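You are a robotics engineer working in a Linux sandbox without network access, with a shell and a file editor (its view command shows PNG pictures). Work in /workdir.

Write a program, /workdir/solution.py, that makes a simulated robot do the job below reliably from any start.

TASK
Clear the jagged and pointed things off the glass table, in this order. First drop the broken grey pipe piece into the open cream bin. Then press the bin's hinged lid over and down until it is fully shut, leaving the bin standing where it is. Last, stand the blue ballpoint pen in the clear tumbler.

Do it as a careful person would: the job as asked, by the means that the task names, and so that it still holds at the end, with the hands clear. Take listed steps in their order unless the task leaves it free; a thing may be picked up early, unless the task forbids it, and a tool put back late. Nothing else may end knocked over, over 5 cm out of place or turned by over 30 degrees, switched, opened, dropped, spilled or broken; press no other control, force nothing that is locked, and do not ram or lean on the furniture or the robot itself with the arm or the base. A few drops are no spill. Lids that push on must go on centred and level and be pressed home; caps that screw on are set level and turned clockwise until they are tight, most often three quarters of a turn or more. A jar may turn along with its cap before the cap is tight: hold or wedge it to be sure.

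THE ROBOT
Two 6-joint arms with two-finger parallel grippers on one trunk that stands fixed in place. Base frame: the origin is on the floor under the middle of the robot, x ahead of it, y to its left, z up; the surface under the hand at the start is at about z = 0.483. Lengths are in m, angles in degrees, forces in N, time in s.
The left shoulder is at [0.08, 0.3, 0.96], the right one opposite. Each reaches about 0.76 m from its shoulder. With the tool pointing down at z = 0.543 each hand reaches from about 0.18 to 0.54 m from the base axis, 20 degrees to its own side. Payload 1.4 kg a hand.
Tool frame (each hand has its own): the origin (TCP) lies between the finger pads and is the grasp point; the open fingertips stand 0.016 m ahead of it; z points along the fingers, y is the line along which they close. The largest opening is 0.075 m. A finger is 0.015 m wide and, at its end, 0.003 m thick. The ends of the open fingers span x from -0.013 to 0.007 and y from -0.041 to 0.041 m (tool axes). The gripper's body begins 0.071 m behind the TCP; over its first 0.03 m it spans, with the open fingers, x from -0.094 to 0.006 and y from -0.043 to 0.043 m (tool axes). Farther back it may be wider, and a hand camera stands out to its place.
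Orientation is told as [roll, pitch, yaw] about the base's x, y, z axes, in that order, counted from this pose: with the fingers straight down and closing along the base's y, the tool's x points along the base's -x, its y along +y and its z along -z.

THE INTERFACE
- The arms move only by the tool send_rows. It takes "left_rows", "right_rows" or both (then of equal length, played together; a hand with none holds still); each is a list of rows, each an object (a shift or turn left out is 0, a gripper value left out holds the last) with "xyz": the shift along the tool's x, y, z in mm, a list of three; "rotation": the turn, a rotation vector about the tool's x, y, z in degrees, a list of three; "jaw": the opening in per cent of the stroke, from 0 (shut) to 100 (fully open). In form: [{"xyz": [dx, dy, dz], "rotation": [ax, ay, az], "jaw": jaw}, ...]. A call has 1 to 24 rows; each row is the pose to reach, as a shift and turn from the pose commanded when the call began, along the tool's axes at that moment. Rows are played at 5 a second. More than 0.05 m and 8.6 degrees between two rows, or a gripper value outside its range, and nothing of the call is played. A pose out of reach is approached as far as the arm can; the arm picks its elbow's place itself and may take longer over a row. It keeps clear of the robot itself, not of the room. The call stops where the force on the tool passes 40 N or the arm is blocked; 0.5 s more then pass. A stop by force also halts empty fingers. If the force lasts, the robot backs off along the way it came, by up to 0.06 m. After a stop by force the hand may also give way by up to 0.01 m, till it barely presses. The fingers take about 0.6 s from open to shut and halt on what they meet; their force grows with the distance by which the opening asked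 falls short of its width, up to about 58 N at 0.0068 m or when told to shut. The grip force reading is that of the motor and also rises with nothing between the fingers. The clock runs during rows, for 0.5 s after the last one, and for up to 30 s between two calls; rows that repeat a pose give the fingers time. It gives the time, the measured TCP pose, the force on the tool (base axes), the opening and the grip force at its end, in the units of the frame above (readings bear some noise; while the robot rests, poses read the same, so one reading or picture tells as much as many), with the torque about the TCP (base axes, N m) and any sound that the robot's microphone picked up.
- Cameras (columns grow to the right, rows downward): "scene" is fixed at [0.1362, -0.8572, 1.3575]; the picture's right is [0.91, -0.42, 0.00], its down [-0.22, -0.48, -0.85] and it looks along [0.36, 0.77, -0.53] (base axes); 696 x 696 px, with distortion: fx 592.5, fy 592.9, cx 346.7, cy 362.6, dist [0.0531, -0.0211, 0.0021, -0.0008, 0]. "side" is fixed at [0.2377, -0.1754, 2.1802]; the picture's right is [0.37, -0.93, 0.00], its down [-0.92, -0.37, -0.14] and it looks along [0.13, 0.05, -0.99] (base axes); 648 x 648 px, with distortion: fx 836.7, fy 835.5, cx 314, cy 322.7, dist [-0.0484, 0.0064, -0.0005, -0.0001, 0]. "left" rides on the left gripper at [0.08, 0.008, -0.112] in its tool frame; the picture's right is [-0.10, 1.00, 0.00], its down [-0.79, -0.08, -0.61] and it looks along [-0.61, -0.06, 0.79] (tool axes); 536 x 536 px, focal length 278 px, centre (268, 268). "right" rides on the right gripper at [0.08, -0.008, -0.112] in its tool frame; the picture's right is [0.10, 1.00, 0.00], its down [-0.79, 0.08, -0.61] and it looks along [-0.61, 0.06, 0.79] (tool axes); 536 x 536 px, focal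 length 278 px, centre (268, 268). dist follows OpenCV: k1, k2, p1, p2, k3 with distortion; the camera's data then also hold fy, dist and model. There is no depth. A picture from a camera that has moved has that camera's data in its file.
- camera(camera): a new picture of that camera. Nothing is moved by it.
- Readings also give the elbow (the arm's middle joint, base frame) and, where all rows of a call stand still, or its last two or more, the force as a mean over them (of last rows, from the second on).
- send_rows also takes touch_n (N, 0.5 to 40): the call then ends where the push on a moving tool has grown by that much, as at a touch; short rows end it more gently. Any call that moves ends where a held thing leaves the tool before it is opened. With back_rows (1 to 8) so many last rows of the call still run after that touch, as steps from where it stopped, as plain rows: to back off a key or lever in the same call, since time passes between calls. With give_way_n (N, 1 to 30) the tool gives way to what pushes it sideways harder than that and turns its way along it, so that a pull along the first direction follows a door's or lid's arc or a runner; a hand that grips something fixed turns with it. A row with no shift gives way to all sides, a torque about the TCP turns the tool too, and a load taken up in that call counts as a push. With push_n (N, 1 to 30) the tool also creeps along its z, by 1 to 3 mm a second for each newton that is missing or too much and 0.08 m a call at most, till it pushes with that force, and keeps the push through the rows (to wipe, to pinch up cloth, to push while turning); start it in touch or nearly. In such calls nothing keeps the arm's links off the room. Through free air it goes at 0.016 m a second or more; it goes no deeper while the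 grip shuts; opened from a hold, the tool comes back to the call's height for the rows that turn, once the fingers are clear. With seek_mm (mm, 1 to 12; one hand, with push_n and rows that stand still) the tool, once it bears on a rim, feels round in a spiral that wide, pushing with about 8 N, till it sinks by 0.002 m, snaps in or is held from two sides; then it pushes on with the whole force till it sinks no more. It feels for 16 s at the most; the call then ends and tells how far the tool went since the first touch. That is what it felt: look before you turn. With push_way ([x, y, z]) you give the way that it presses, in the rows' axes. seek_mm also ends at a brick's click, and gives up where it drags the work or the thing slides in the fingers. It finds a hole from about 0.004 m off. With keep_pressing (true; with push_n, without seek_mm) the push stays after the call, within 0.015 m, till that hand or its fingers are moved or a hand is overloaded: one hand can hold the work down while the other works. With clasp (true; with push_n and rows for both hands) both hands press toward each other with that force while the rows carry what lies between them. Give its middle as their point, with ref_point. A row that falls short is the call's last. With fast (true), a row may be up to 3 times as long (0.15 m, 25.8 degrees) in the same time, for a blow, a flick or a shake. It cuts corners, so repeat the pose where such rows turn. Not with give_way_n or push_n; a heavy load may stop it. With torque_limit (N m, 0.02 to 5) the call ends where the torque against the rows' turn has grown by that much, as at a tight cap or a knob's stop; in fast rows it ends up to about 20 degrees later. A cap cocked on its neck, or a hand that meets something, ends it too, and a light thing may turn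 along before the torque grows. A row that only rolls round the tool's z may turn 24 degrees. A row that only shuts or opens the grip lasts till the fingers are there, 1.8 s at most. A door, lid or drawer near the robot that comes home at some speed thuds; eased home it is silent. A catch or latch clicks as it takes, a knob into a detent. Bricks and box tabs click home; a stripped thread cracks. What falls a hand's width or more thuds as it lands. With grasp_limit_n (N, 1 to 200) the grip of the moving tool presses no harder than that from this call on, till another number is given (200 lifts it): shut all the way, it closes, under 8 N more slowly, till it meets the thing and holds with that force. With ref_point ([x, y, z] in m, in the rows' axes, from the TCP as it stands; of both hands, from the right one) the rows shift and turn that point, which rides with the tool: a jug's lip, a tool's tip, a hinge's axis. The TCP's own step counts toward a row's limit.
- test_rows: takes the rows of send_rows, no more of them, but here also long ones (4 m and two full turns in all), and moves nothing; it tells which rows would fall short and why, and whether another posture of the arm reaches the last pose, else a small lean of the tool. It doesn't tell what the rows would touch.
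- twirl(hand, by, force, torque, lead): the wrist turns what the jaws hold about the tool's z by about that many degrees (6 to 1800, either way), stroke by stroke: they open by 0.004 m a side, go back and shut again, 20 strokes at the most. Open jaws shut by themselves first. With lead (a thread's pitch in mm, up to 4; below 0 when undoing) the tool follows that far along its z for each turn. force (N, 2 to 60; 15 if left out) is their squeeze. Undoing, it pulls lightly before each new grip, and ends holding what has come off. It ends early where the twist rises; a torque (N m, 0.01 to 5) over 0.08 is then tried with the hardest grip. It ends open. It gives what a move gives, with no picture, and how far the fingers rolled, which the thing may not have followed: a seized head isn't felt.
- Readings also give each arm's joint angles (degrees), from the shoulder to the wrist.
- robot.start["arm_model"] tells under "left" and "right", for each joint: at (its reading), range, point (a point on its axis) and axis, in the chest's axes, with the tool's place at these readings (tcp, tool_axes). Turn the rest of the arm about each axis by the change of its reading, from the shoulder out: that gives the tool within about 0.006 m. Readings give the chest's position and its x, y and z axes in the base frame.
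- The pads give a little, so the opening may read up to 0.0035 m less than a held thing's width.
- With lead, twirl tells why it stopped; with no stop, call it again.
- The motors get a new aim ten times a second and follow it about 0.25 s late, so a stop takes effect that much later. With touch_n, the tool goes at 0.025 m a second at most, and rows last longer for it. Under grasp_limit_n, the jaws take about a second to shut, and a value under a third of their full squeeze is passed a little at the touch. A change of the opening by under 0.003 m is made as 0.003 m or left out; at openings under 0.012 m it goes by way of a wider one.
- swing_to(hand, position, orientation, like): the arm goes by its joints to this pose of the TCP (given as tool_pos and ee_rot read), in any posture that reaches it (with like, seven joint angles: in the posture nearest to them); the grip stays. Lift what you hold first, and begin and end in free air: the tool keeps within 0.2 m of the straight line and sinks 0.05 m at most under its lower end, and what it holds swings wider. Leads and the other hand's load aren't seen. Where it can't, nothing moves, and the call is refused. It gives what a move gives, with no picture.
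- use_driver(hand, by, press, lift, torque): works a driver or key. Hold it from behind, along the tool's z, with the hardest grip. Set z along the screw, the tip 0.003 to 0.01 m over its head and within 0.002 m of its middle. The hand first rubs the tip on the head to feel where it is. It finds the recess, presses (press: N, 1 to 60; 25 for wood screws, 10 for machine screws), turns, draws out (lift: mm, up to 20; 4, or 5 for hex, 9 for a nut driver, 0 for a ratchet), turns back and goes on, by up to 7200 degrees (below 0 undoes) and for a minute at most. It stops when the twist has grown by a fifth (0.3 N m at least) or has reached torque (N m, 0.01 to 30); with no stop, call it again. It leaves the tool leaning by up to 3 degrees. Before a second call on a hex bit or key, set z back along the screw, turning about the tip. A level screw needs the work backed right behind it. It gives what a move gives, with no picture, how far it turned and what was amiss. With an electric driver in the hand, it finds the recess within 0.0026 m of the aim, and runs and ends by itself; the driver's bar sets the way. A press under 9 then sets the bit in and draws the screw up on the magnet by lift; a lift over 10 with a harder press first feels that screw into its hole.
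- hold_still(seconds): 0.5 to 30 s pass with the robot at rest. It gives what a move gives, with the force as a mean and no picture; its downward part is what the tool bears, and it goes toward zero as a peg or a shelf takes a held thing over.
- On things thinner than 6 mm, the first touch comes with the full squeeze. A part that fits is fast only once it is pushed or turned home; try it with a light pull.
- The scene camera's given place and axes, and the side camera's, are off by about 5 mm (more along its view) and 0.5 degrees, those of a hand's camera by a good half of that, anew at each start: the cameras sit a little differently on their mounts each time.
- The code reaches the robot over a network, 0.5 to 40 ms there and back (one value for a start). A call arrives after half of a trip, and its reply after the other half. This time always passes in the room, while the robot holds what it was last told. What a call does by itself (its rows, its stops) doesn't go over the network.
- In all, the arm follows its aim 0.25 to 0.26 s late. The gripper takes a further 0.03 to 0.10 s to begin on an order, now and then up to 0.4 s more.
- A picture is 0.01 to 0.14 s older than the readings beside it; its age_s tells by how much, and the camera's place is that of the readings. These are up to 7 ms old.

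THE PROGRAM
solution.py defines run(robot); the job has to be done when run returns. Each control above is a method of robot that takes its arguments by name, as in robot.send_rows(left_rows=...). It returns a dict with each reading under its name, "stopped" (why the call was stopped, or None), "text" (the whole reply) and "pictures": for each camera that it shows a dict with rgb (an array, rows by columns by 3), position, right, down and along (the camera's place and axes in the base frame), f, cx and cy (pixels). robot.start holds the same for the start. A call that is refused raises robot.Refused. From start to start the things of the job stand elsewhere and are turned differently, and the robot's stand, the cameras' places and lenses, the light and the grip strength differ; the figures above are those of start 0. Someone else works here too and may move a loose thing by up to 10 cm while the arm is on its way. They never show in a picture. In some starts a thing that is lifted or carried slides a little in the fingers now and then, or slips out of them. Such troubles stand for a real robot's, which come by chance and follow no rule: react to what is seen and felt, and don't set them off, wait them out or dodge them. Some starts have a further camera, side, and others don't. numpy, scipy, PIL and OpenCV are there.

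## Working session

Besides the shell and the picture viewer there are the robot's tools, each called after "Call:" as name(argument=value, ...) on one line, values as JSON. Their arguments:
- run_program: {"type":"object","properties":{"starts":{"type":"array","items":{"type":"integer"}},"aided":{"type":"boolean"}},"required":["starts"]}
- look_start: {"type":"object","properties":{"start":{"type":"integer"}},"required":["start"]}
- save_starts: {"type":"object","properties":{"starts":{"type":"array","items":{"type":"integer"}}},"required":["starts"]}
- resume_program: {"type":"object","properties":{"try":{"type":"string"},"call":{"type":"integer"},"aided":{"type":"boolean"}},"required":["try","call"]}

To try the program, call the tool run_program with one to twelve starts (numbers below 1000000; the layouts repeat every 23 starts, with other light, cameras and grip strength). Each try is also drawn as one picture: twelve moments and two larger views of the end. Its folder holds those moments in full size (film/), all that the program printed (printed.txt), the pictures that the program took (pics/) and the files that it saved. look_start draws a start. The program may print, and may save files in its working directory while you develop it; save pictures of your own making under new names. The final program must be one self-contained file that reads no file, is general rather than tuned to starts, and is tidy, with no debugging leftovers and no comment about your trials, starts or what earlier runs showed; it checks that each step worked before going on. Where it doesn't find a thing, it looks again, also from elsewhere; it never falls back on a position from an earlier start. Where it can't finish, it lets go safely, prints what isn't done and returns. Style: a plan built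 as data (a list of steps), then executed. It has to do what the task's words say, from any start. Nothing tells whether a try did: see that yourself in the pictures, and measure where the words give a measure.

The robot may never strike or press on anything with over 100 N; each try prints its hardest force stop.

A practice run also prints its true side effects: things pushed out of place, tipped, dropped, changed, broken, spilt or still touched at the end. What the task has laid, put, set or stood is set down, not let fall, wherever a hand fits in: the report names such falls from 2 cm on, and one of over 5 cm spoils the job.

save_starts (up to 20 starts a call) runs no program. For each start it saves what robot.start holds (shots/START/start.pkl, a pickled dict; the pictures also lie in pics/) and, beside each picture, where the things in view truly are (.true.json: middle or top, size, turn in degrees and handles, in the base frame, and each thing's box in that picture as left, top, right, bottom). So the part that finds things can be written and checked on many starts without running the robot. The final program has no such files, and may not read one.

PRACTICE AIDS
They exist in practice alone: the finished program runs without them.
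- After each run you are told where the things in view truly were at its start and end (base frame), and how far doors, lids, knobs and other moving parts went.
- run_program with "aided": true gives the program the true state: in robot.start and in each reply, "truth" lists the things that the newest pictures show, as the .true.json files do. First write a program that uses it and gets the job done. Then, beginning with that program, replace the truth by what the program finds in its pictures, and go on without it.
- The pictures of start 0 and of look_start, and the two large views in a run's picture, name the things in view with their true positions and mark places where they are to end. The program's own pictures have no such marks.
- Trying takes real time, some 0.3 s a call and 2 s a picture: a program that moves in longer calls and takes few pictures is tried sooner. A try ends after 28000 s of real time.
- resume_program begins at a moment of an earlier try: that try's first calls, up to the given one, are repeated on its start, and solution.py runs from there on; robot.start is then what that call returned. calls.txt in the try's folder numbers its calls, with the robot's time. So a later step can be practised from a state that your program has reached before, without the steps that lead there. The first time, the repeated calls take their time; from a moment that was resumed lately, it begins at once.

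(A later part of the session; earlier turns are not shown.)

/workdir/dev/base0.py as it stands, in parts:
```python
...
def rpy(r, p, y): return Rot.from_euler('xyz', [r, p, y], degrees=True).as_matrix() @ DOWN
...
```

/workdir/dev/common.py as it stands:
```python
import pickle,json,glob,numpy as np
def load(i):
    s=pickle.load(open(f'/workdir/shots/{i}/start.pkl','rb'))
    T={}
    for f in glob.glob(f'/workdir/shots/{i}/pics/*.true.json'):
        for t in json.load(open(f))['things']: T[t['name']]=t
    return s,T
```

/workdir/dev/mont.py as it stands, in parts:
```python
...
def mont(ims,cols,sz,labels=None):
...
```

```bash
cd /workdir; ls runs/003_start14 runs/003_start14/*/ | head -90 | tr '\n' ' '; cut -c1-400 runs/003_start14/printed.txt | head -30; head -5 runs/003_start14/calls.txt
```

```text
runs/003_start14: calls.txt film film.png log.pkl pics printed.txt solution.py  runs/003_start14/film/: 00_0s.png 01_0s.png 02_6s.png 03_6s.png 04_11s.png 05_11s.png 06_18s.png 07_18s.png 08_18s.png 09_18s.png 10_18s.png 11_18s.png  runs/003_start14/pics/: 000_left.json 000_left.png 000_right.json 000_right.png 000_scene.json 000_scene.png 000_side.json 000_side.png 003_right.json 003_right.png 005_right.json 005_right.png 007_right.json 007_right.png 010_right.json 010_right.png 012_right.json 012_right.png 014_right.json 014_right.png 018_left.json 018_left.png 020_left.json 020_left.png 022_left.json 022_left.png 025_left.json 025_left.png 026_scene.json 026_scene.png dict_keys(['stopped', 'text', 'clock', 'left_tool_pos', 'left_ee_rot', 'left_contact_force', 'left_ft_torque', 'left_opening', 'left_grip_force', 'left_joint angles', 'left_elbow', 'right_tool_pos', 'right_ee_rot', 'right_contact_force', 'right_ft_torque', 'right_opening', 'right_grip_force', 'right_joint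 angles', 'right_elbow', 'chest position', 'chest axes', 'truth', 'pictures', 'arm_model'])
[{'name': 'broken pipe piece', 'centre': [0.307, -0.213, 0.51], 'size': [0.068, 0.16, 0.055], 'yaw': 96.0, 'tilt': 0, 'foot_top_z': [0.483, 0.538]}, {'name': 'pedal bin lid', 'centre': [0.55, -0.378, 0.957], 'handles': [[0.55, -0.376, 1.093]], 'moves': 'turns', 'axis': [1.0, 0.0, 0.0], 'pivot': [0.55, -0.355, 0.832], 'now': 94.0, 'shut_open': [0.0, 94.0]}, {'name': 'ballpoint pen', 'centre': [0.41
clock: 1.0
left_tool_pos: [0.3982, 0.3003, 0.8856]
left_ee_rot: [0.2, -0.3, -0.3]
left_contact_force: [0.3, 0.0, -0.7]
left_ft_torque: [-0.01, 0.01, -0.02]
left_opening: 0.075
left_grip_force: 0.0
left_joint angles: [0.1, 26.7, 0.0, 93.2, 59.9, 90.2, -0.2]
left_elbow: [0.198, 0.3, 1.1961]
right_tool_pos: [0.2807, -0.2506, 0.8787]
right_ee_rot: [-0.3, 0.2, 0.6]
right_contact_force: [4.5, 0.1, -0.4]
right_ft_torque: [0.01, 0.04, 0.04]
right_opening: 0.075
right_grip_force: 0.1
right_joint angles: [10.9, 4.5, 0.0, 123.7, 52.0, 90.3, 10.3]
right_elbow: [0.1001, -0.292, 1.2231]
right joints allow a turn about the tool's z of: [110.0, -140.0]
chest position: [0.0001, -0.0001, 0.96]
chest axes: [[1.0, 0.0, 0.0], [0.0, 1.0, 0.0], [0.0, 0.0, 1.0]]
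dict_keys(['stopped', 'text', 'clock', 'left_tool_pos', 'left_ee_rot', 'left_contact_force', 'left_ft_torque', 'left_opening', 'left_grip_force', 'left_joint angles', 'left_elbow', 'right_tool_pos', 'right_ee_rot', 'right_contact_force', 'right_ft_torque', 'right_opening', 'right_grip_force', 'right_joint angles', 'right_elbow', "right joints allow a turn about the tool's z of", 'chest position', 
 right t 1.0 p [ 0.2807 -0.2506  0.8787] err mm [ 0.7 -0.6 -1.3] rot err [0.1 0.4 0.1] F [ 4.5  0.1 -0.4] q [ 10.9   4.5   0.  123.7  52.   90.3  10.3] open 0.075
pipe0.75_0 right t 2.5 p [ 0.3044 -0.215   0.7513] err mm [-2.6 -2.   1.3] rot err [-0.2  0.3  0.1] F [-1.6 -2.3  1.7] q [ 16.5  28.9   0.  127.1  24.2  90.1  16.4] open 0.075
STOP stopped in row 4 (right hand): the arm was blocked; the commanded pose is now the measured one
pipe0.65_0 right t 3.8 p [ 0.3114 -0.2122  0.6875] err mm [0. 0. 0.] rot err [0. 0. 0.] F [-0.3 -0.4  0.3] q [ 16.6  41.8   0.  126.7  10.4  90.1  16.5] open 0.075
STOP stopped in row 3 (right hand): the arm was blocked; the commanded pose is now the measured one
pipe0.6_0 right t 4.7 p [ 0.3232 -0.2086  0.6808] err mm [0. 0. 0.] rot err [0. 0. 0.] F [-0.7  0.1 -0.3] q [ 16.6  42.9   0.  126.6   6.5  90.1  16.6] open 0.075
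STOP stopped in row 3 (right hand): the arm was blocked (forearm on something outside); the commanded pose is now the measured one
1 1.0 s send_rows
2 2.5 s send_rows
3 2.5 s camera
4 3.8 s send_rows
5 3.8 s camera
```

View /workdir/runs/003_start14/film.png

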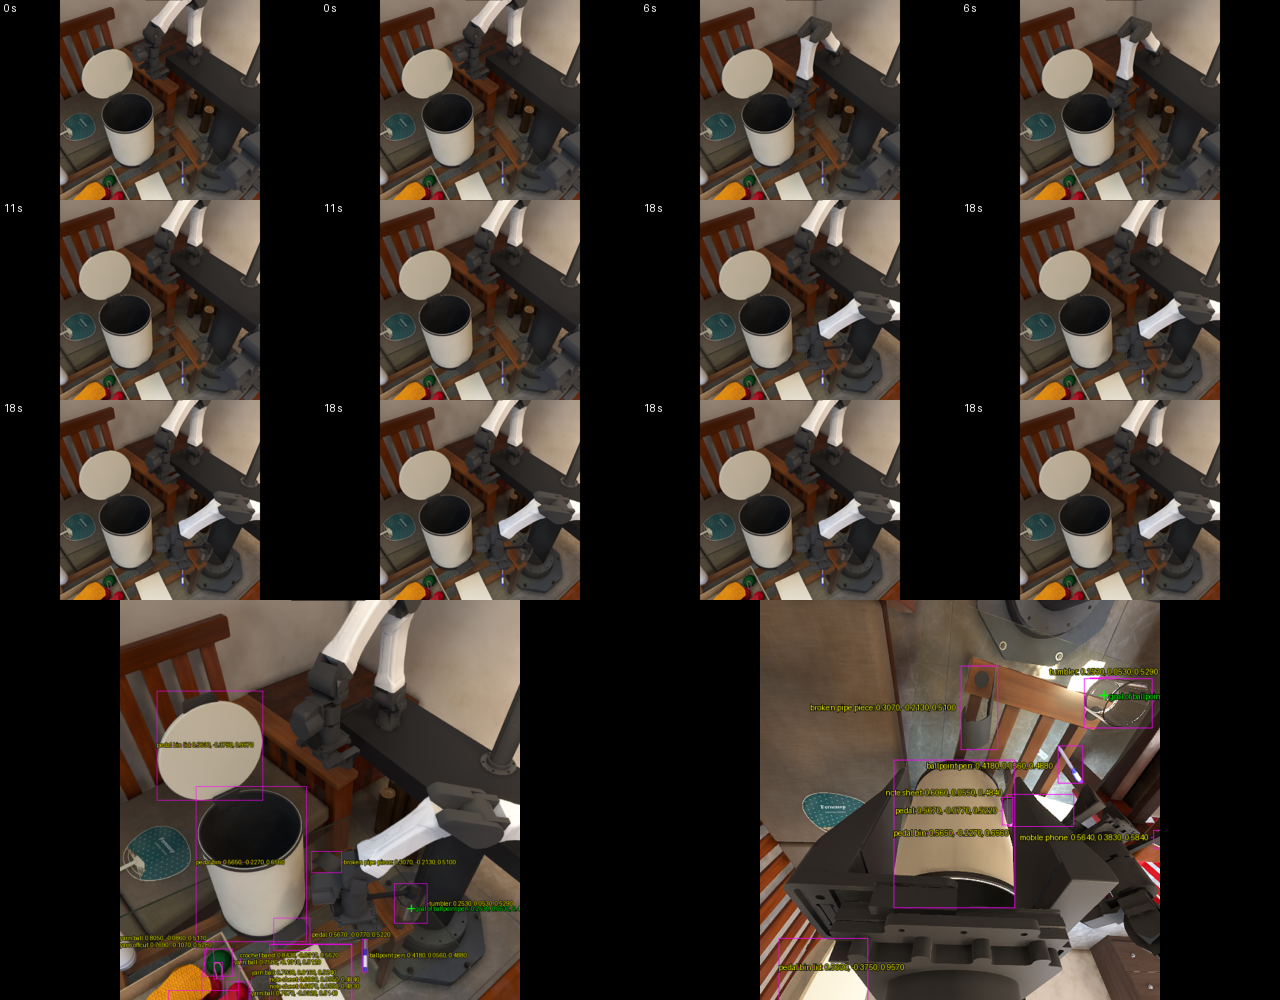

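```bash
cd /workdir; cat > dev/geo.py <<'E'
import numpy as np, cv2, json
def project(cam, P):
    P = np.asarray(P, float) - np.asarray(cam['position'])
    z = P @ np.asarray(cam['along']); x = P @ np.asarray(cam['right']) / z; y = P @ np.asarray(cam['down']) / z
    if cam.get('dist') is not None:
        k1, k2, p1, p2, k3 = cam['dist']; r2 = x * x + y * y
        g = 1 + r2 * (k1 + r2 * (k2 + r2 * k3))
        x, y = x * g + 2 * p1 * x * y + p2 * (r2 + 2 * x * x), y * g + p1 * (r2 + 2 * y * y) + 2 * p2 * x * y
    return np.stack([cam['f'] * x + cam['cx'], cam.get('fy', cam['f']) * y + cam['cy']], -1), z
def loadpic(path):
    c = json.load(open(path + '.json'))
    for k in ('position','right','down','along'): c[k]=np.array(c[k])
    c['rgb'] = cv2.imread(path + '.png')[..., ::-1].copy(); return c
E
python3 - <<'E'
import sys; sys.path.insert(0,'/workdir/dev')
from common import *; from geo import *; from mont import mont
ims=[]
for i,c in [(0,'scene'),(5,'scene'),(3,'scene'),(5,'side'),(8,'scene'),(0,'side')]:
    s,T=load(i); cam=s['pictures'][c]
    m=s['arm_model']['right']; ch=np.array(s['chest position'])
    tcp=np.array(m['tcp'])+ch
    ctr=tcp+[0.02,0,0.13]
    uv,z=project(cam,ctr); h=int(0.19*cam['f']/z); k=640/(2*h)
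    M=np.array([[k,0,320-k*uv[0]],[0,k,320-k*uv[1]]])
    im=cv2.warpAffine(cam['rgb'][...,::-1],M,(640,640),flags=cv2.INTER_CUBIC)
    im=(255*(im/255.)**0.55).astype(np.uint8)
    def pt(P): 
        u,_=project(cam,P); return tuple(int(v) for v in M@np.r_[u,1])
    # grid in the arm plane
    for dx in np.arange(-0.10,0.151,0.05):
        for dz in np.arange(0,0.301,0.05):
            cv2.circle(im,pt(tcp+[dx,0,dz]),2,(0,255,0),-1)
    for P in m['point'][3:]: cv2.circle(im,pt(np.array(P)+ch),3,(0,0,255),-1)
    cv2.circle(im,pt(tcp),4,(255,0,255),-1)
    ims.append(im)
cv2.imwrite('dev/m1.jpg',mont(ims,3,640))
E
```

```text
(no output)
```

View /workdir/dev/m1.jpg

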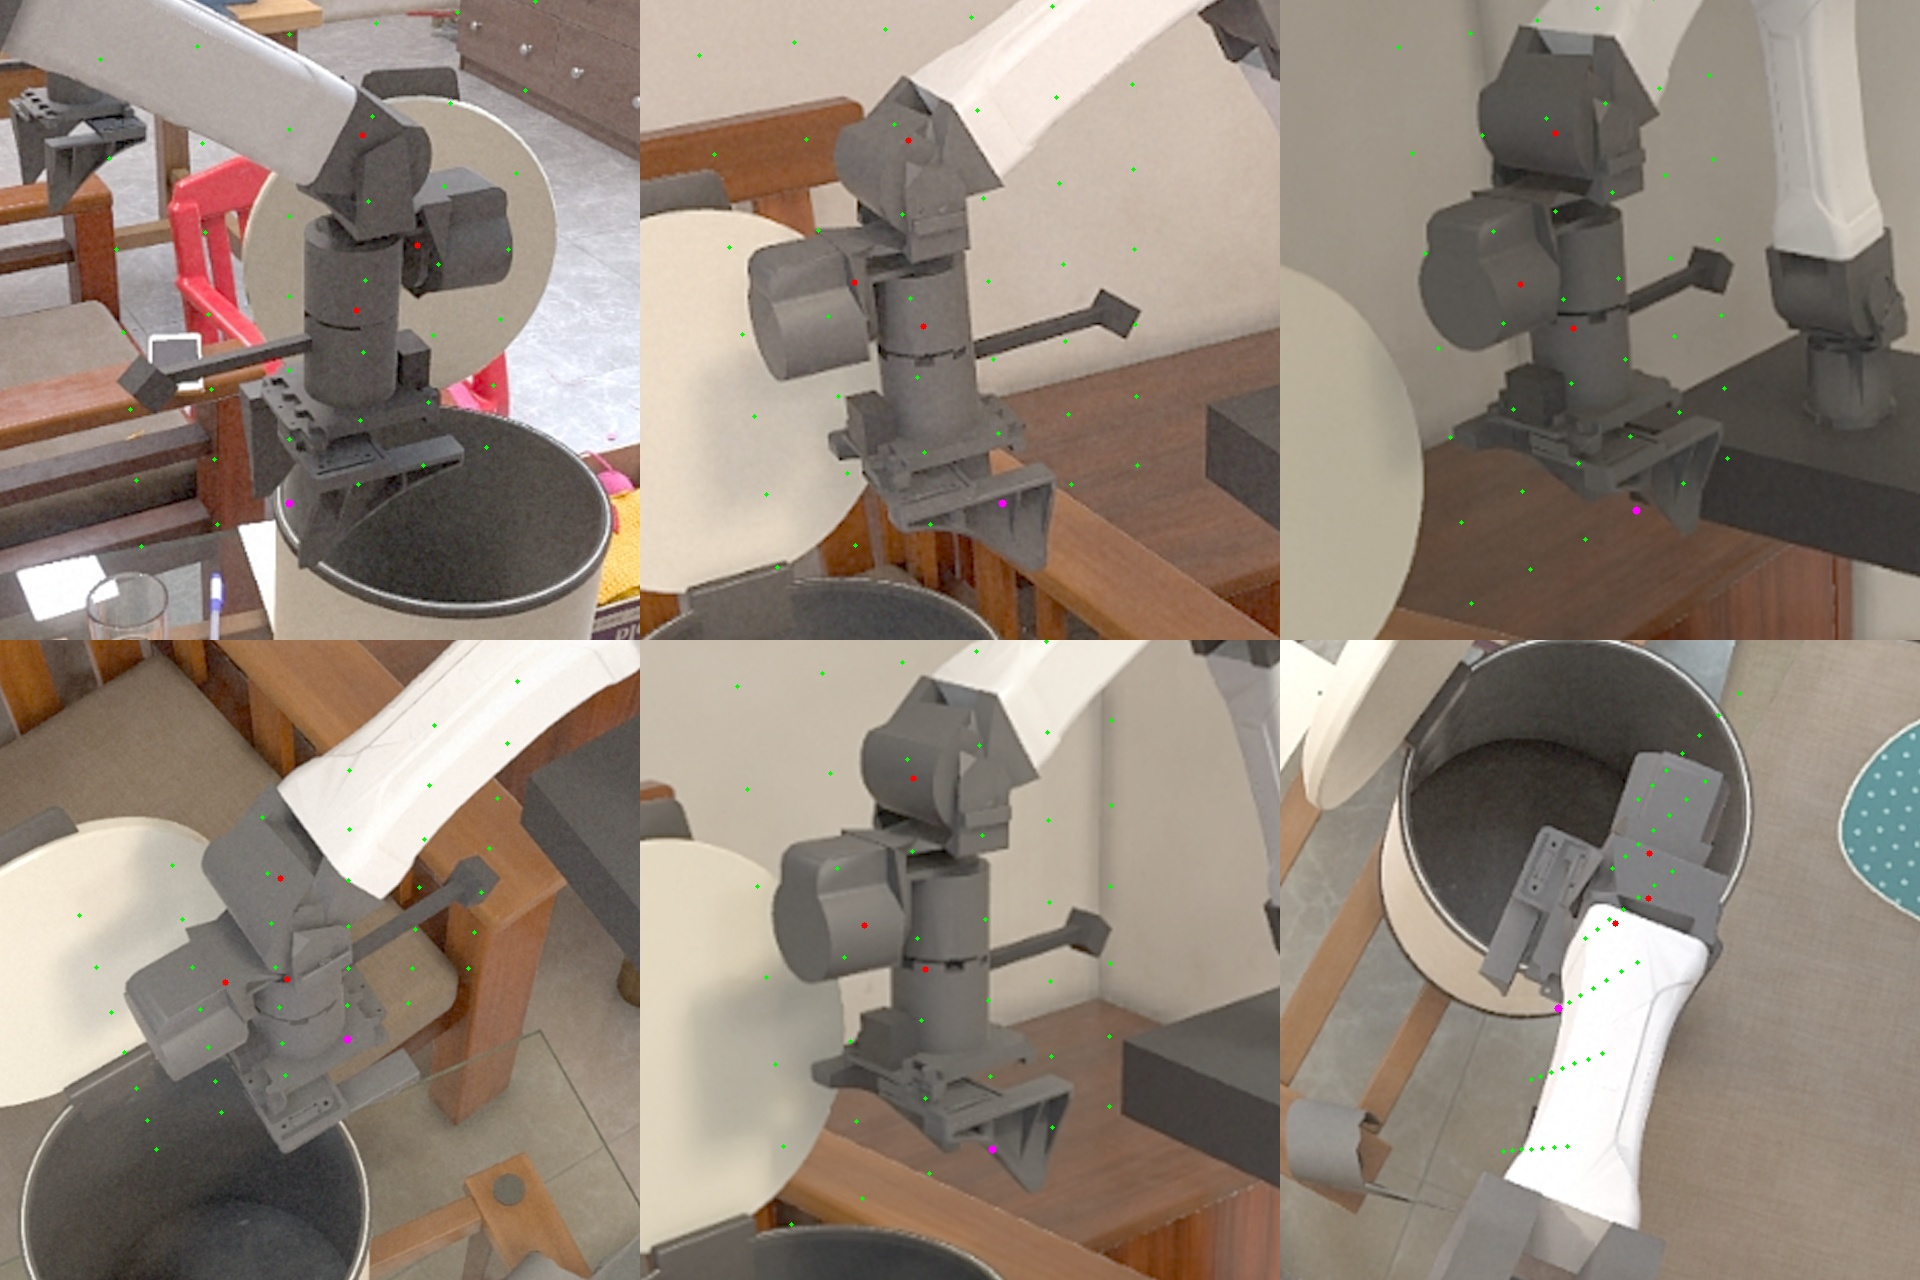

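```bash
cd /workdir; cat > dev/kin0.py <<'E'
import numpy as np
class Kin:
    def __init__(self, start, side):
        m = start['arm_model'][side]
        pts = np.array(m['point']) + start['chest position']
        tcp = np.array(m['tcp']) + start['chest position']; ax = np.array(m['tool_axes']).T
        self.base = pts[0, :2]; self.r0 = np.linalg.norm(pts[1, :2] - self.base); self.z0 = pts[1, 2]
        self.l1 = np.linalg.norm(pts[3] - pts[1]); self.l2 = np.linalg.norm(pts[4] - pts[3])
        a5 = np.array(m['axis'][5]); w = pts[5] + a5 * ((pts[6] - pts[5]) @ a5)
        self.l3 = np.linalg.norm(w - pts[4]); self.w = ax.T @ (w - tcp)
        inner = np.degrees(np.arccos((pts[3] - pts[1]) @ (pts[4] - pts[3]) / self.l1 / self.l2))
        self.bend = m['at'][3] - inner
        rng = np.array(m['range'])[[0, 1, 3, 4, 5, 6]]; self.lo, self.hi = rng.T
        self.sign = 1.0 if side == 'right' else -1.0
    def solve(self, p, R):
        p = np.atleast_2d(p); R = np.reshape(R, (-1, 3, 3))
        W = p + R @ self.w
        h = W[:, :2] - self.base; az = np.arctan2(h[:, 1], h[:, 0])
        er = np.stack([np.cos(az), np.sin(az), 0 * az], 1); et = np.stack([-np.sin(az), np.cos(az), 0 * az], 1); ez = np.array([0, 0, 1.0])
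        z = R[:, :, 2]
        zt = (z * et).sum(1); pitch = np.arctan2((z * er).sum(1), z[:, 2]) % (2 * np.pi)
        d = np.sin(pitch)[:, None] * er + np.cos(pitch)[:, None] * ez
        n = -np.cos(pitch)[:, None] * er + np.sin(pitch)[:, None] * ez
        J = W - self.l3 * d
        S = np.c_[self.base + self.r0 * er[:, :2], np.full(len(p), self.z0)]
        r = ((J - S) * er).sum(1); hh = J[:, 2] - self.z0; D = np.hypot(r, hh)
        inner = np.arccos(np.clip((D ** 2 - self.l1 ** 2 - self.l2 ** 2) / (2 * self.l1 * self.l2), -1, 1))
        up = np.arctan2(r, hh) - np.arctan2(self.l2 * np.sin(inner), self.l1 + self.l2 * np.cos(inner))
        E = S + self.l1 * (np.sin(up)[:, None] * er + np.cos(up)[:, None] * ez)
        roll = np.arctan2((R[:, :, 1] * n).sum(1), -(R[:, :, 0] * n).sum(1))
        q = np.degrees(np.stack([self.sign * az, up, inner, pitch - up - inner, self.sign * np.arcsin(zt), self.sign * -roll], 1))
        q += [0, 0, self.bend, -self.bend, 90, 0]
        return q, dict(S=S, E=E, J=J, W=W, d=d, n=n, t=et, D=D)
def hand_spheres(o):
    h = o / 2; L = []
    for s in (-1, 1):
        L += [(-0.003, s * (h + 0.002), 0.011, 0.006), (-0.003, s * (h + 0.005), -0.002, 0.009), (-0.005, s * (h + 0.010), -0.018, 0.014), (-0.006, s * (h + 0.020), -0.038, 0.018)]
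        for x in (-0.030, -0.056, -0.082):
            L += [(x, s * (h + 0.022), -0.052, 0.017), (x, s * 0.03, -0.062, 0.02)]
    L += [(-0.015, 0, -0.068, 0.022), (-0.08, 0, -0.075, 0.024), (-0.0435, 0, -0.10, 0.033), (-0.0435, 0, -0.135, 0.033), (-0.0435, 0, -0.175, 0.035)]
    L += [(0.015, 0, -0.122, 0.012), (0.045, 0, -0.12, 0.014), (0.086, 0, -0.12, 0.026)]
    return np.array(L)
def spheres(k, p, R, o):
    q, g = k.solve(p, R)
    H = hand_spheres(o)
    P = [p + H[:, :3] @ R.T]; r = list(H[:, 3])
    W, n, d, J, E, S = [g[x][0] for x in 'WndJES']
    ex = [(W + 0.062 * n - 0.003 * d, 0.047), (J, 0.046), (W - 0.04*d, 0.04)] + [(E + (J - E) * t, 0.046) for t in np.linspace(0, 0.85, 6)] + [(S + (E - S) * t, 0.046) for t in np.linspace(0, 0.85, 5)]
    P += [np.array([e[0] for e in ex])]; r += [e[1] for e in ex]
    return np.vstack(P), np.array(r)
E
python3 - <<'E'
import sys; sys.path.insert(0,'/workdir/dev')
from common import *; from geo import *; from mont import mont; from kin0 import *; from base0 import rpy
s,T=load(14)
k=Kin(s,'right'); print(vars(k))
print(k.solve([0.3665,-0.1908,0.6649],rpy(0,0,0))[0])
import pickle
for tag,r in pickle.load(open('runs/003_start14/log.pkl','rb'))[:-1]:
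    side=list(r['pictures'])[0]; k=Kin(s,side)
    print(np.round(k.solve(r[side+'_tool_pos'],rpy(*r[side+'_ee_rot']))[0][0],1), r[side+'_joint angles'])
ims=[]
for i,c in [(0,'scene'),(5,'scene'),(3,'scene'),(5,'side'),(8,'side'),(0,'side')]:
    s,T=load(i); cam=s['pictures'][c]; k=Kin(s,'right')
    tcp=np.array(s['right_tool_pos']); R=rpy(*s['right_ee_rot'])
    ctr=tcp+[-0.03,0,0.15]
    uv,z=project(cam,ctr); h=int(0.25*cam['f']/z); kk=560/(2*h)
    M=np.array([[kk,0,280-kk*uv[0]],[0,kk,280-kk*uv[1]]])
    im=cv2.warpAffine(cam['rgb'][...,::-1],M,(560,560),flags=cv2.INTER_CUBIC)
    im=(255*(im/255.)**0.55).astype(np.uint8)
    P,r=spheres(k,tcp,R,0.075); u,z=project(cam,P)
    for a,b,c in zip(u,z,r): cv2.circle(im,tuple(int(v) for v in M@np.r_[a,1]),int(c*cam['f']/b*kk),(0,255,0),1)
    ims.append(im)
cv2.imwrite('dev/m1.jpg',mont(ims,3,560))
E
```

```text
{'base': array([ 0.0601, -0.3001]), 'r0': np.float64(0.020000249998437525), 'z0': np.float64(0.96), 'l1': np.float64(0.2639498626633476), 'l2': np.float64(0.2522324324903521), 'l3': np.float64(0.0739230566654721), 'w': array([-4.40011741e-02, -6.50286273e-05, -1.66354442e-01]), 'bend': np.float64(13.752098826482495), 'lo': array([-148.,  -88.,    2.,  -88.,    2., -118.]), 'hi': array([173., 118., 175.,  88., 178., 118.]), 'sign': 1.0}
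[[ 17.31448088  53.25563992 107.99591025  18.74844984  90.
  -17.31448088]]Traceback (most recent call last):
  File "<stdin>", line 9, in <module>
KeyError: 'right_tool_pos'
```

View /workdir/dev/m1.jpg

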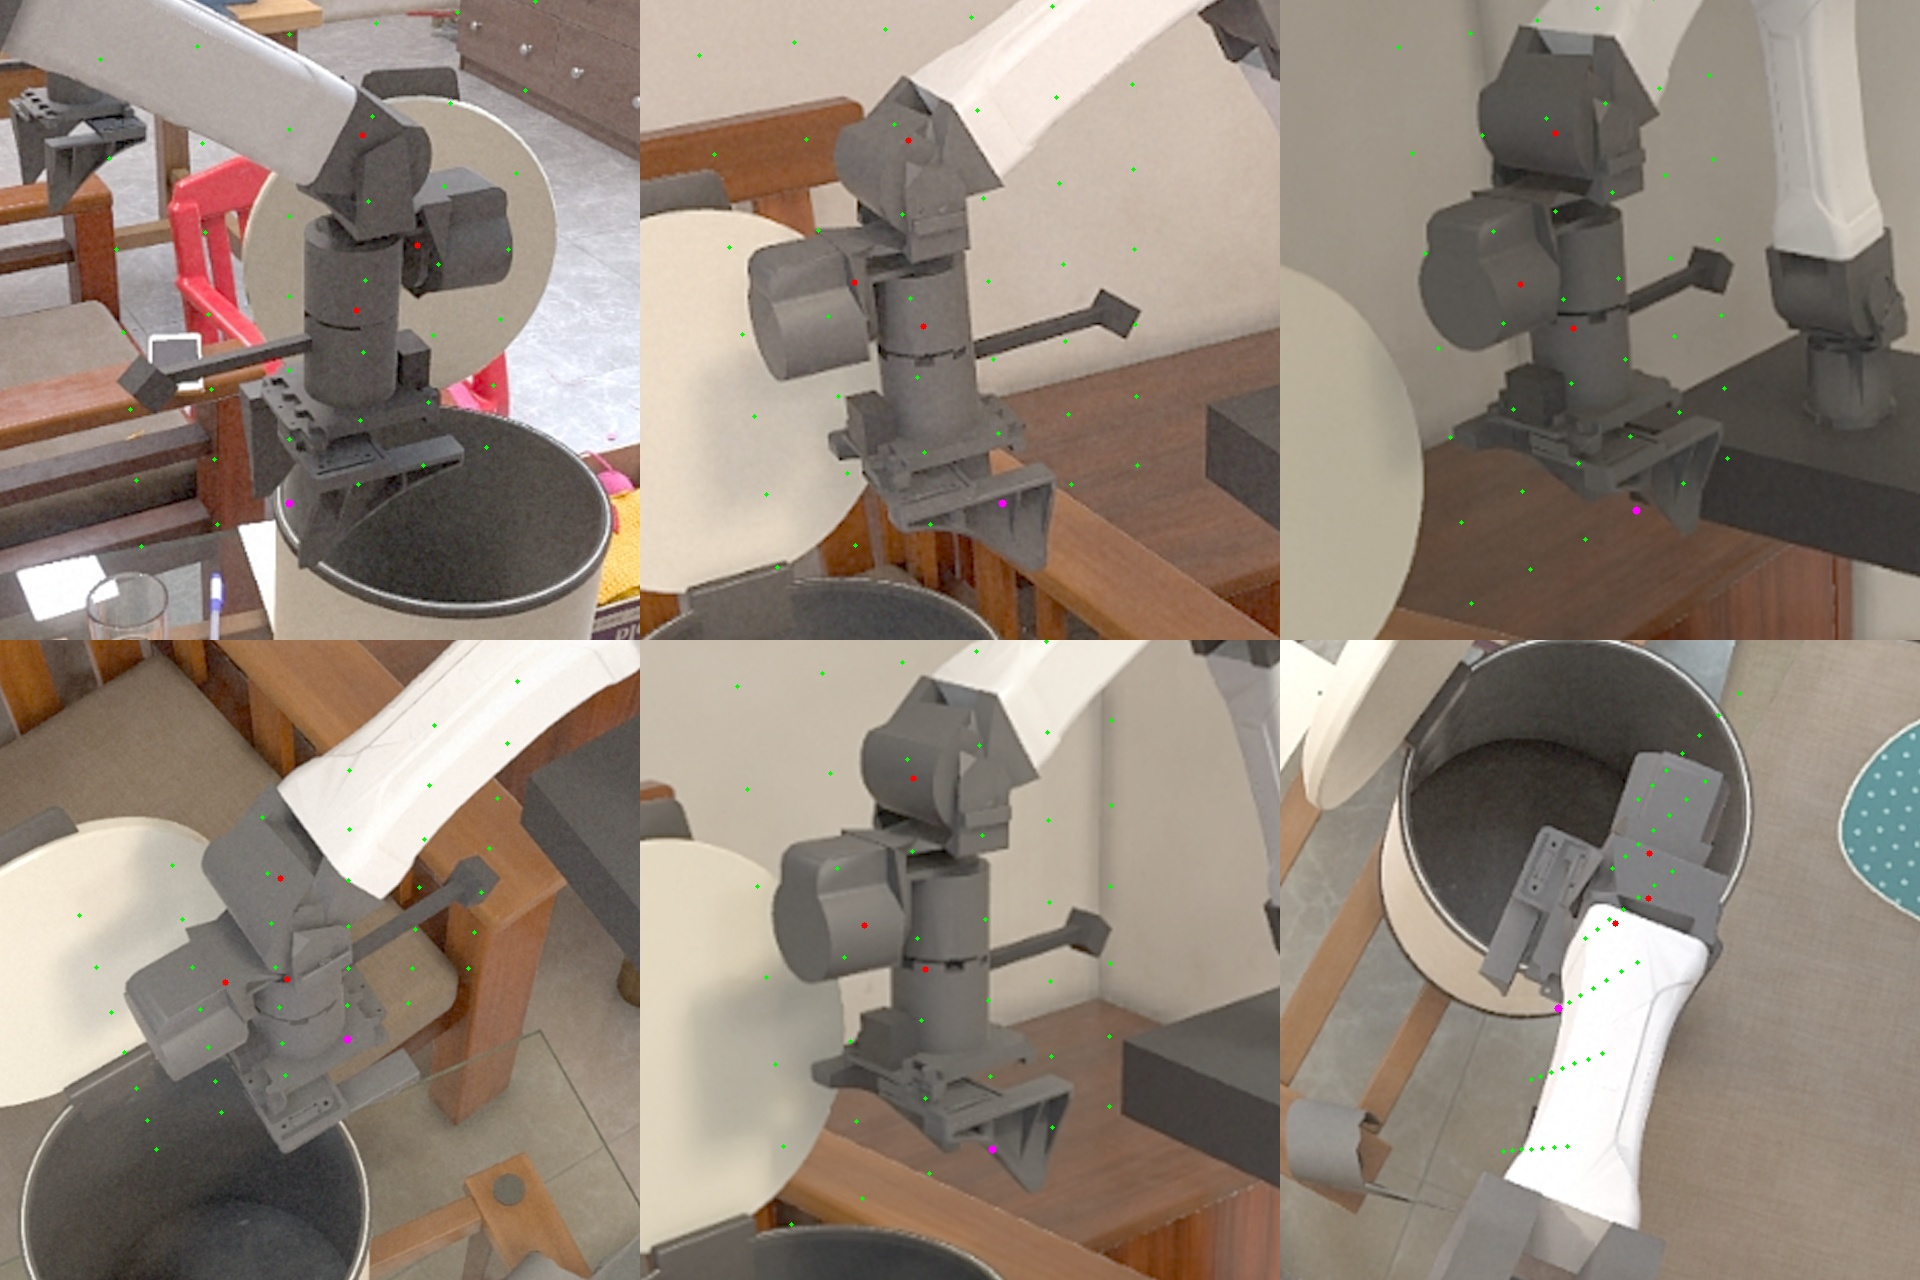

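```bash
cd /workdir; sed -i 's/self.sign \* -roll/self.sign * roll/' dev/kin0.py; python3 - <<'E'
import sys; sys.path.insert(0,'/workdir/dev')
from common import *; from geo import *; from mont import mont; from kin0 import *; from base0 import rpy
s,T=load(14)
import pickle
log=pickle.load(open('runs/003_start14/log.pkl','rb'))
print(log[0][1].keys(), log[0][1]['text'])
print(np.round(Kin(s,'left').solve([0.4193,0.0516,0.6343],rpy(0,0,-30))[0],1),'[34.2 75.7  0.  64.6 39.2 89.9  4.3]')
for sd in ('left','right'):
  for i in range(4):
    s,T=load(i);print(np.round(Kin(s,sd).solve(s[sd+'_tool_pos'],rpy(*s[sd+'_ee_rot']))[0][0],1),s[sd+'_joint angles'])
ims=[]
for i,c in [(0,'scene'),(5,'scene'),(3,'scene'),(5,'side'),(8,'side'),(0,'side')]:
    s,T=load(i); cam=s['pictures'][c]; k=Kin(s,'right')
    tcp=np.array(s['right_tool_pos']); R=rpy(*s['right_ee_rot'])
    ctr=tcp+[-0.03,0,0.15]
    uv,z=project(cam,ctr); h=int(0.25*cam['f']/z); kk=480/(2*h)
    M=np.array([[kk,0,240-kk*uv[0]],[0,kk,240-kk*uv[1]]])
    im=cv2.warpAffine(cam['rgb'][...,::-1],M,(480,480),flags=cv2.INTER_CUBIC)
    im=(255*(im/255.)**0.55).astype(np.uint8)
    P,r=spheres(k,tcp,R,0.075); u,z=project(cam,P)
    for a,b,c in zip(u,z,r): cv2.circle(im,tuple(int(v) for v in M@np.r_[a,1]),int(c*cam['f']/b*kk),(0,255,0),1)
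    ims.append(im)
cv2.imwrite('dev/m3.jpg',mont(ims,3,480))
E
```

```text
dict_keys(['stopped', 'text', 'taken', 'truth', 'pictures']) taken
[[34.2 76.3 63.5 40.3 90.   4.2]] [34.2 75.7  0.  64.6 39.2 89.9  4.3]
[ 0.3 26.8 93.1 59.9 90.4 -0.3] [0.3, 26.7, 0.0, 93.2, 59.9, 89.6, -0.3]
[ 0.3 26.7 93.  60.5 89.8 -0.2] [0.3, 26.6, 0.0, 93.1, 60.4, 90.2, -0.3]
[-0.1 26.6 93.3 59.7 89.7 -0.2] [-0.1, 26.6, 0.0, 93.2, 59.8, 90.3, -0.2]
[ 0.3 26.5 92.5 61.8 89.6 -0.4] [0.3, 26.5, 0.0, 92.6, 61.7, 90.4, -0.4]
[-0.  26.6 93.5 59.8 90.4 -0.3] [0.0, 26.7, 0.0, 93.3, 59.9, 89.6, -0.3]
[-1.000e-01  7.900e+00  1.182e+02  5.330e+01  8.960e+01 -3.000e-01] [-0.1, 7.9, 0.0, 118.2, 53.2, 90.4, -0.3]
[  0.2   7.9 118.5  53.5  90.4  -0.2] [0.2, 7.9, 0.0, 118.4, 53.6, 89.6, -0.2]
[ -0.2   8.  118.3  53.4  90.3  -0.2] [-0.2, 8.0, 0.0, 118.3, 53.4, 89.7, -0.2]
```

View /workdir/dev/m3.jpg

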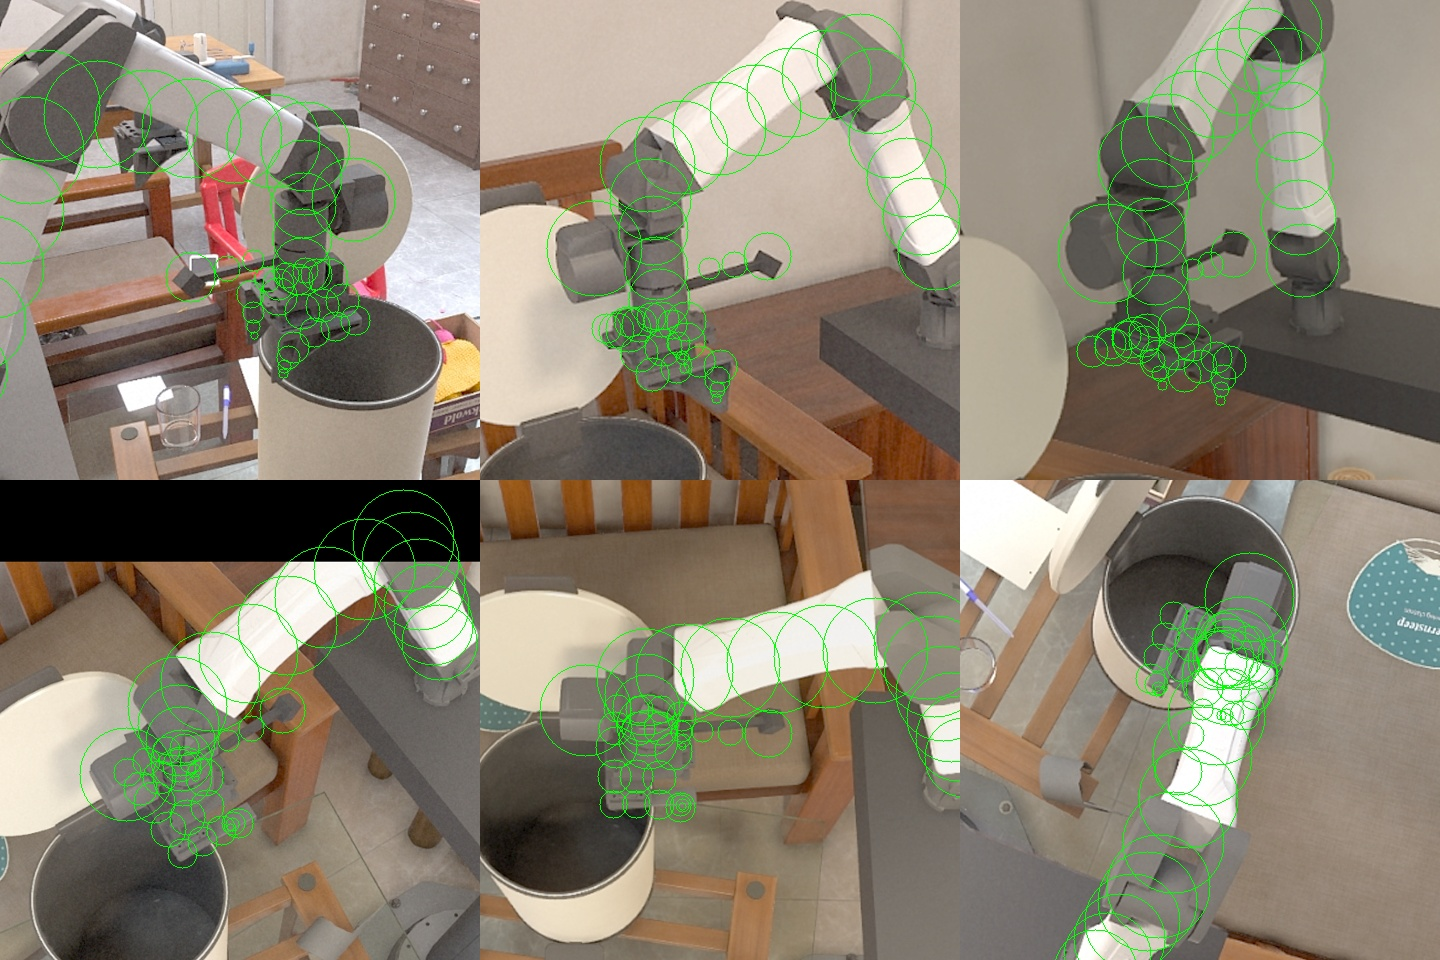

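```bash
cd /workdir; python3 - <<'E'
import sys; sys.path.insert(0,'/workdir/dev')
from common import *; from geo import *
np.set_printoptions(precision=1,suppress=True)
for i in range(23):
    s,T=load(i); out=f'{i:2d} '
    for c in ['scene','side','left','right']:
        cam=s['pictures'][c]
        for t in json.load(open(f'shots/{i}/pics/000_{c}.true.json'))['things']:
            if t['name']=='ballpoint pen' and 'box' in t:
                a=np.radians(t['yaw']); d=np.array([np.cos(a),np.sin(a),0])*0.07; P=np.array(t['centre'])
                u,z=project(cam,[P-d,P+d]); b=np.array(t['box'],float)
                if b.min()<=0 or b.max()>=cam['rgb'].shape[0]: continue
                e=(b[:2]+b[2:])/2-u.mean(0)
                out+=f'{c} {e} px ({np.degrees(np.linalg.norm(e)/cam["f"]):.1f}deg) '
    print(out, [s['pictures'][c]['rgb'].shape[0] for c in s['pictures']], [s['pictures'][c]['f'] for c in s['pictures']])
E
python3 - <<'E'
import sys; sys.path.insert(0,'/workdir/dev')
from common import *; from geo import *; from mont import mont
ims=[]
for i,c in [(0,'scene'),(3,'scene'),(6,'side')]:
    s,T=load(i); cam=s['pictures'][c]; im=(255*(cam['rgb'][...,::-1]/255.)**0.6).astype(np.uint8).copy()
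    x0,x1,y0,y1,z0,z1=-0.12,0.14,-0.38,0.38,0.843,0.893
    for a,b in [((x1,y0,z1),(x1,y1,z1)),((x1,y0,z0),(x1,y1,z0)),((x0,y0,z1),(x1,y0,z1)),((x0,y0,z0),(x1,y0,z0)),((x0,y0,z1),(x0,y1,z1))]:
        u,z=project(cam,np.linspace(a,b,40)); 
        for p in u: cv2.circle(im,tuple(int(v) for v in p),1,(0,255,0),-1)
    ims.append(im)
cv2.imwrite('dev/m3.jpg',mont(ims,3,500))
E
```

```text
 0 scene [-3.2  2.7] px (0.4deg) side [0.9 2.2] px (0.2deg) left [-14.1  -7.4] px (3.3deg) right [ 8.6 -9.5] px (2.6deg)  [696, 536, 536, 648] [592.5, 278.2, 278.2, 836.7]
 1 scene [-5.7 -2.1] px (0.4deg) side [-0.9 -1.5] px (0.1deg) right [-31.2  37.6] px (10.1deg)  [696, 536, 536, 648] [958.1, 278.2, 278.2, 667.4]
 2 scene [-3.8 -7.2] px (0.6deg) side [-2.7 -1.2] px (0.3deg) left [-5.3  3.3] px (1.3deg) right [12.5  2.1] px (2.6deg)  [696, 536, 536, 648] [836.8, 278.2, 278.2, 603.4]
 3 scene [ 1.1 -5.9] px (0.6deg) side [ 1.  -1.7] px (0.2deg) left [ -6.1 -14.4] px (3.2deg) right [12.9 -3.9] px (2.8deg)  [696, 536, 536, 648] [608.1, 278.2, 278.2, 744.6]
 4 scene [-0.1 -4.7] px (0.4deg) side [3.9 2.1] px (0.5deg) left [5.8 4.4] px (1.5deg) right [-14.9   8.5] px (3.5deg)  [696, 536, 536, 648] [721.5, 278.2, 278.2, 549.7]
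 5 scene [3.8 5.9] px (0.6deg) side [10.8  0.7] px (0.7deg) left [ 0.4 -2.3] px (0.5deg) right [5.7 3. ] px (1.3deg)  [696, 536, 536, 648] [651.6, 278.2, 278.2, 836.7]
 6 scene [-8.4 -0.8] px (0.5deg) side [3.8 2. ] px (0.4deg) left [13.2  8.1] px (3.2deg) right [-10.1  -1.1] px (2.1deg)  [696, 536, 536, 648] [958.1, 278.2, 278.2, 689.7]
 7 scene [-0.6  1.7] px (0.1deg) side [-2.8  2.9] px (0.4deg) left [ -3.5 -21.3] px (4.5deg) right [-7.1 -3.7] px (1.6deg)  [696, 536, 536, 648] [958.1, 278.2, 278.2, 582.1]
 8 scene [-0.   2.8] px (0.3deg) side [ 1.1 -0.1] px (0.1deg) left [11.1 16.4] px (4.1deg) right [-1.5 -4.3] px (0.9deg)  [696, 536, 536, 648] [617.6, 278.2, 278.2, 679.1]
 9 scene [ 3.1 -0.1] px (0.2deg) side [-1.9 -3.6] px (0.3deg) left [-7.8  0.3] px (1.6deg) right [-12.5 -13.9] px (3.9deg)  [696, 536, 536, 648] [958.1, 278.2, 278.2, 725.0]
10 scene [-8.9  1.5] px (0.6deg) side [ 4.5 -2.7] px (0.4deg) left [ 1.5 -0.4] px (0.3deg) right [-9.4 15.6] px (3.8deg)  [696, 536, 536, 648] [830.2, 278.2, 278.2, 836.7]
11 scene [-0.3  1.6] px (0.1deg) side [-1.4  1.2] px (0.2deg) left [11.1 26.7] px (6.0deg) right [ -4.3 -10.1] px (2.3deg)  [696, 536, 536, 648] [731.6, 278.2, 278.2, 545.1]
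12 scene [-4.   2.6] px (0.4deg) side [-2.2 -3.1] px (0.3deg) left [14.2 13.8] px (4.1deg) right [-11.   19.7] px (4.6deg)  [696, 536, 536, 648] [661.1, 278.2, 278.2, 721.8]
13 scene [0.7 2.6] px (0.2deg) side [-1.8  4.4] px (0.3deg) left [-8.4  2.6] px (1.8deg) right [-5.3  4.3] px (1.4deg)  [696, 536, 536, 648] [813.1, 278.2, 278.2, 836.7]
14 scene [-7.3  6.1] px (0.8deg) side [-1.2 -1.6] px (0.2deg) left [2.3 5.4] px (1.2deg) right [-1.6  3.1] px (0.7deg)  [696, 536, 536, 648] [713.4, 278.2, 278.2, 679.2]
15 scene [9.8 4.5] px (1.0deg) side [-0.5  3.2] px (0.3deg) left [ -1.  -38.9] px (8.0deg) right [-5.1 -2. ] px (1.1deg)  [696, 536, 536, 648] [610.6, 278.2, 278.2, 636.1]
16 scene [-9.4 -7.6] px (0.9deg) side [-3.  -3.7] px (0.5deg) left [-0.9  2.2] px (0.5deg) right [-13.4  -7.7] px (3.2deg)  [696, 536, 536, 648] [731.4, 278.2, 278.2, 596.3]
17 scene [2.1 7.8] px (0.8deg) side [1.5 6.4] px (0.6deg) left [  0.9 -12.6] px (2.6deg) right [11.3  4. ] px (2.5deg)  [696, 536, 536, 648] [610.1, 278.2, 278.2, 652.3]
18 scene [5.7 4.7] px (0.6deg) side [-3.2 -5.2] px (0.5deg) left [ 1.8 -6.2] px (1.3deg) right [  5.1 -26.9] px (5.7deg)  [696, 536, 536, 648] [671.1, 278.2, 278.2, 740.8]
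19 scene [-2.9 -3.6] px (0.3deg) side [ 3.  -2.9] px (0.4deg) left [1.8 1.7] px (0.5deg) right [-5.9 -2.3] px (1.3deg)  [696, 536, 536, 648] [958.1, 278.2, 278.2, 555.3]
20 scene [-8.5 -1.5] px (0.5deg) side [ 3.1 -0.1] px (0.3deg) left [-13.5 -10.7] px (3.6deg) right [1.8 9.9] px (2.1deg)  [696, 536, 536, 648] [958.1, 278.2, 278.2, 674.0]
21 scene [ 2.3 -3. ] px (0.3deg) side [ 4.3 -1.5] px (0.4deg) left [-9.9 12.3] px (3.3deg)  [696, 536, 536, 648] [625.4, 278.2, 278.2, 626.3]
22 scene [-2.3 -0.5] px (0.1deg) side [-0.2  1.2] px (0.1deg) left [-12.1 -11.6] px (3.5deg) right [5.7 1. ] px (1.2deg)  [696, 536, 536, 648] [958.1, 278.2, 278.2, 614.8]
```

View /workdir/dev/m3.jpg

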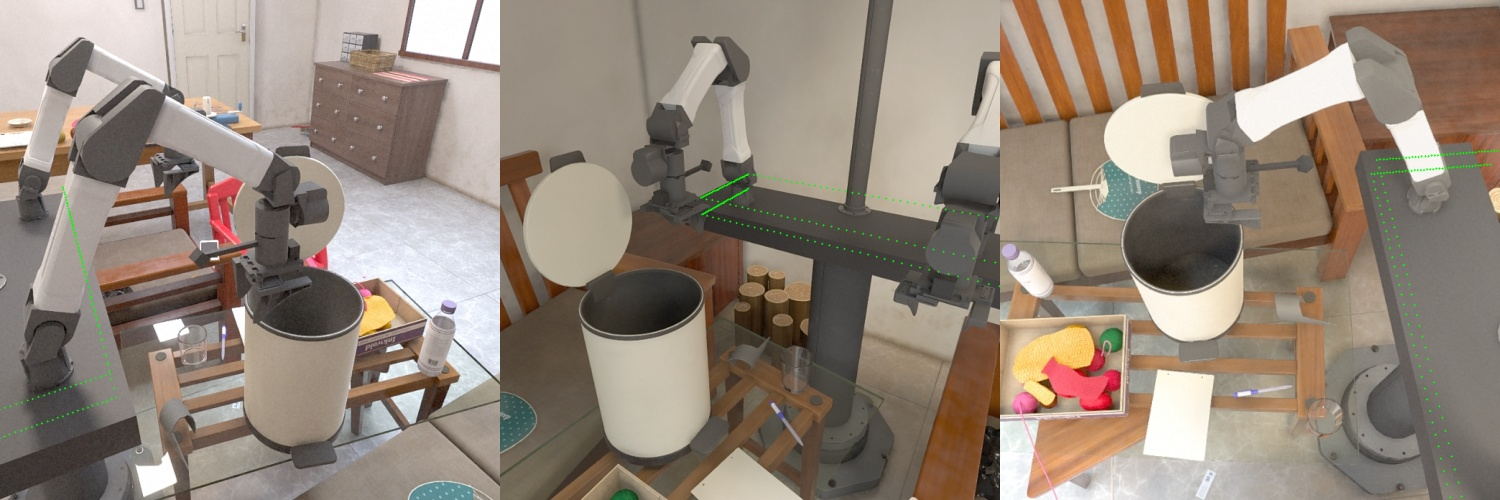

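```bash
cd /workdir; cat >> dev/geo.py <<'E'
def ray(cam, uv):
    uv = np.atleast_2d(np.asarray(uv, float))
    K = np.array([[cam['f'], 0, cam['cx']], [0, cam.get('fy', cam['f']), cam['cy']], [0, 0, 1]])
    d = np.array(cam['dist'], float) if cam.get('dist') is not None else None
    x = cv2.undistortPoints(uv.reshape(-1, 1, 2), K, d).reshape(-1, 2)
    v = x[:, :1] * cam['right'] + x[:, 1:] * cam['down'] + cam['along']
    return v / np.linalg.norm(v, axis=1, keepdims=True)
def tri(obs):
    A = np.zeros((3, 3)); b = np.zeros(3)
    for cam, uv in obs:
        v = ray(cam, uv)[0]; M = np.eye(3) - np.outer(v, v); A += M; b += M @ cam['position']
    return np.linalg.solve(A, b)
def onplane(cam, uv, z):
    v = ray(cam, uv); return cam['position'] + v * ((z - cam['position'][2]) / v[:, 2:])
E
python3 - <<'E'
import sys; sys.path.insert(0,'/workdir/dev')
from common import *; from geo import *
a=load(0)[0]['pictures']; b=load(6)[0]['pictures']; c=load(3)[0]['pictures']
P=tri([(a['scene'],np.array([138,414])*1.392),(b['side'],np.array([362,152])*1.296),(a['side'],[455,547])]);print(P)
v=ray(a['scene'],np.array([141,447])*1.392)[0]; t=(P[1]-a['scene']['position'][1])/v[1]; print(a['scene']['position']+t*v)
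print(onplane(a['side'],[[0,385],[200,452]],P[2]))
print(onplane(c['scene'],np.array([[250,183],[450,225]])*1.392,P[2]))
# sofa arm rest front corner
print(tri([(b['side'],np.array([335,222])*1.296),(load(5)[0]['pictures']['scene'],np.array([750-480,752-480])*696/480)]))
E
```

```text
[ 0.16092314 -0.43396347  0.85610189]
[ 0.15750428 -0.43396347  0.78582335]
[[ 0.13154053  0.32094211  0.85610189]
 [ 0.15452789 -0.01623366  0.85610189]]
[[-0.13986744 -0.38624687  0.85610189]
 [-0.10981537  0.24334728  0.85610189]]
[ 0.1574933  -0.36679342  0.61778292]
```

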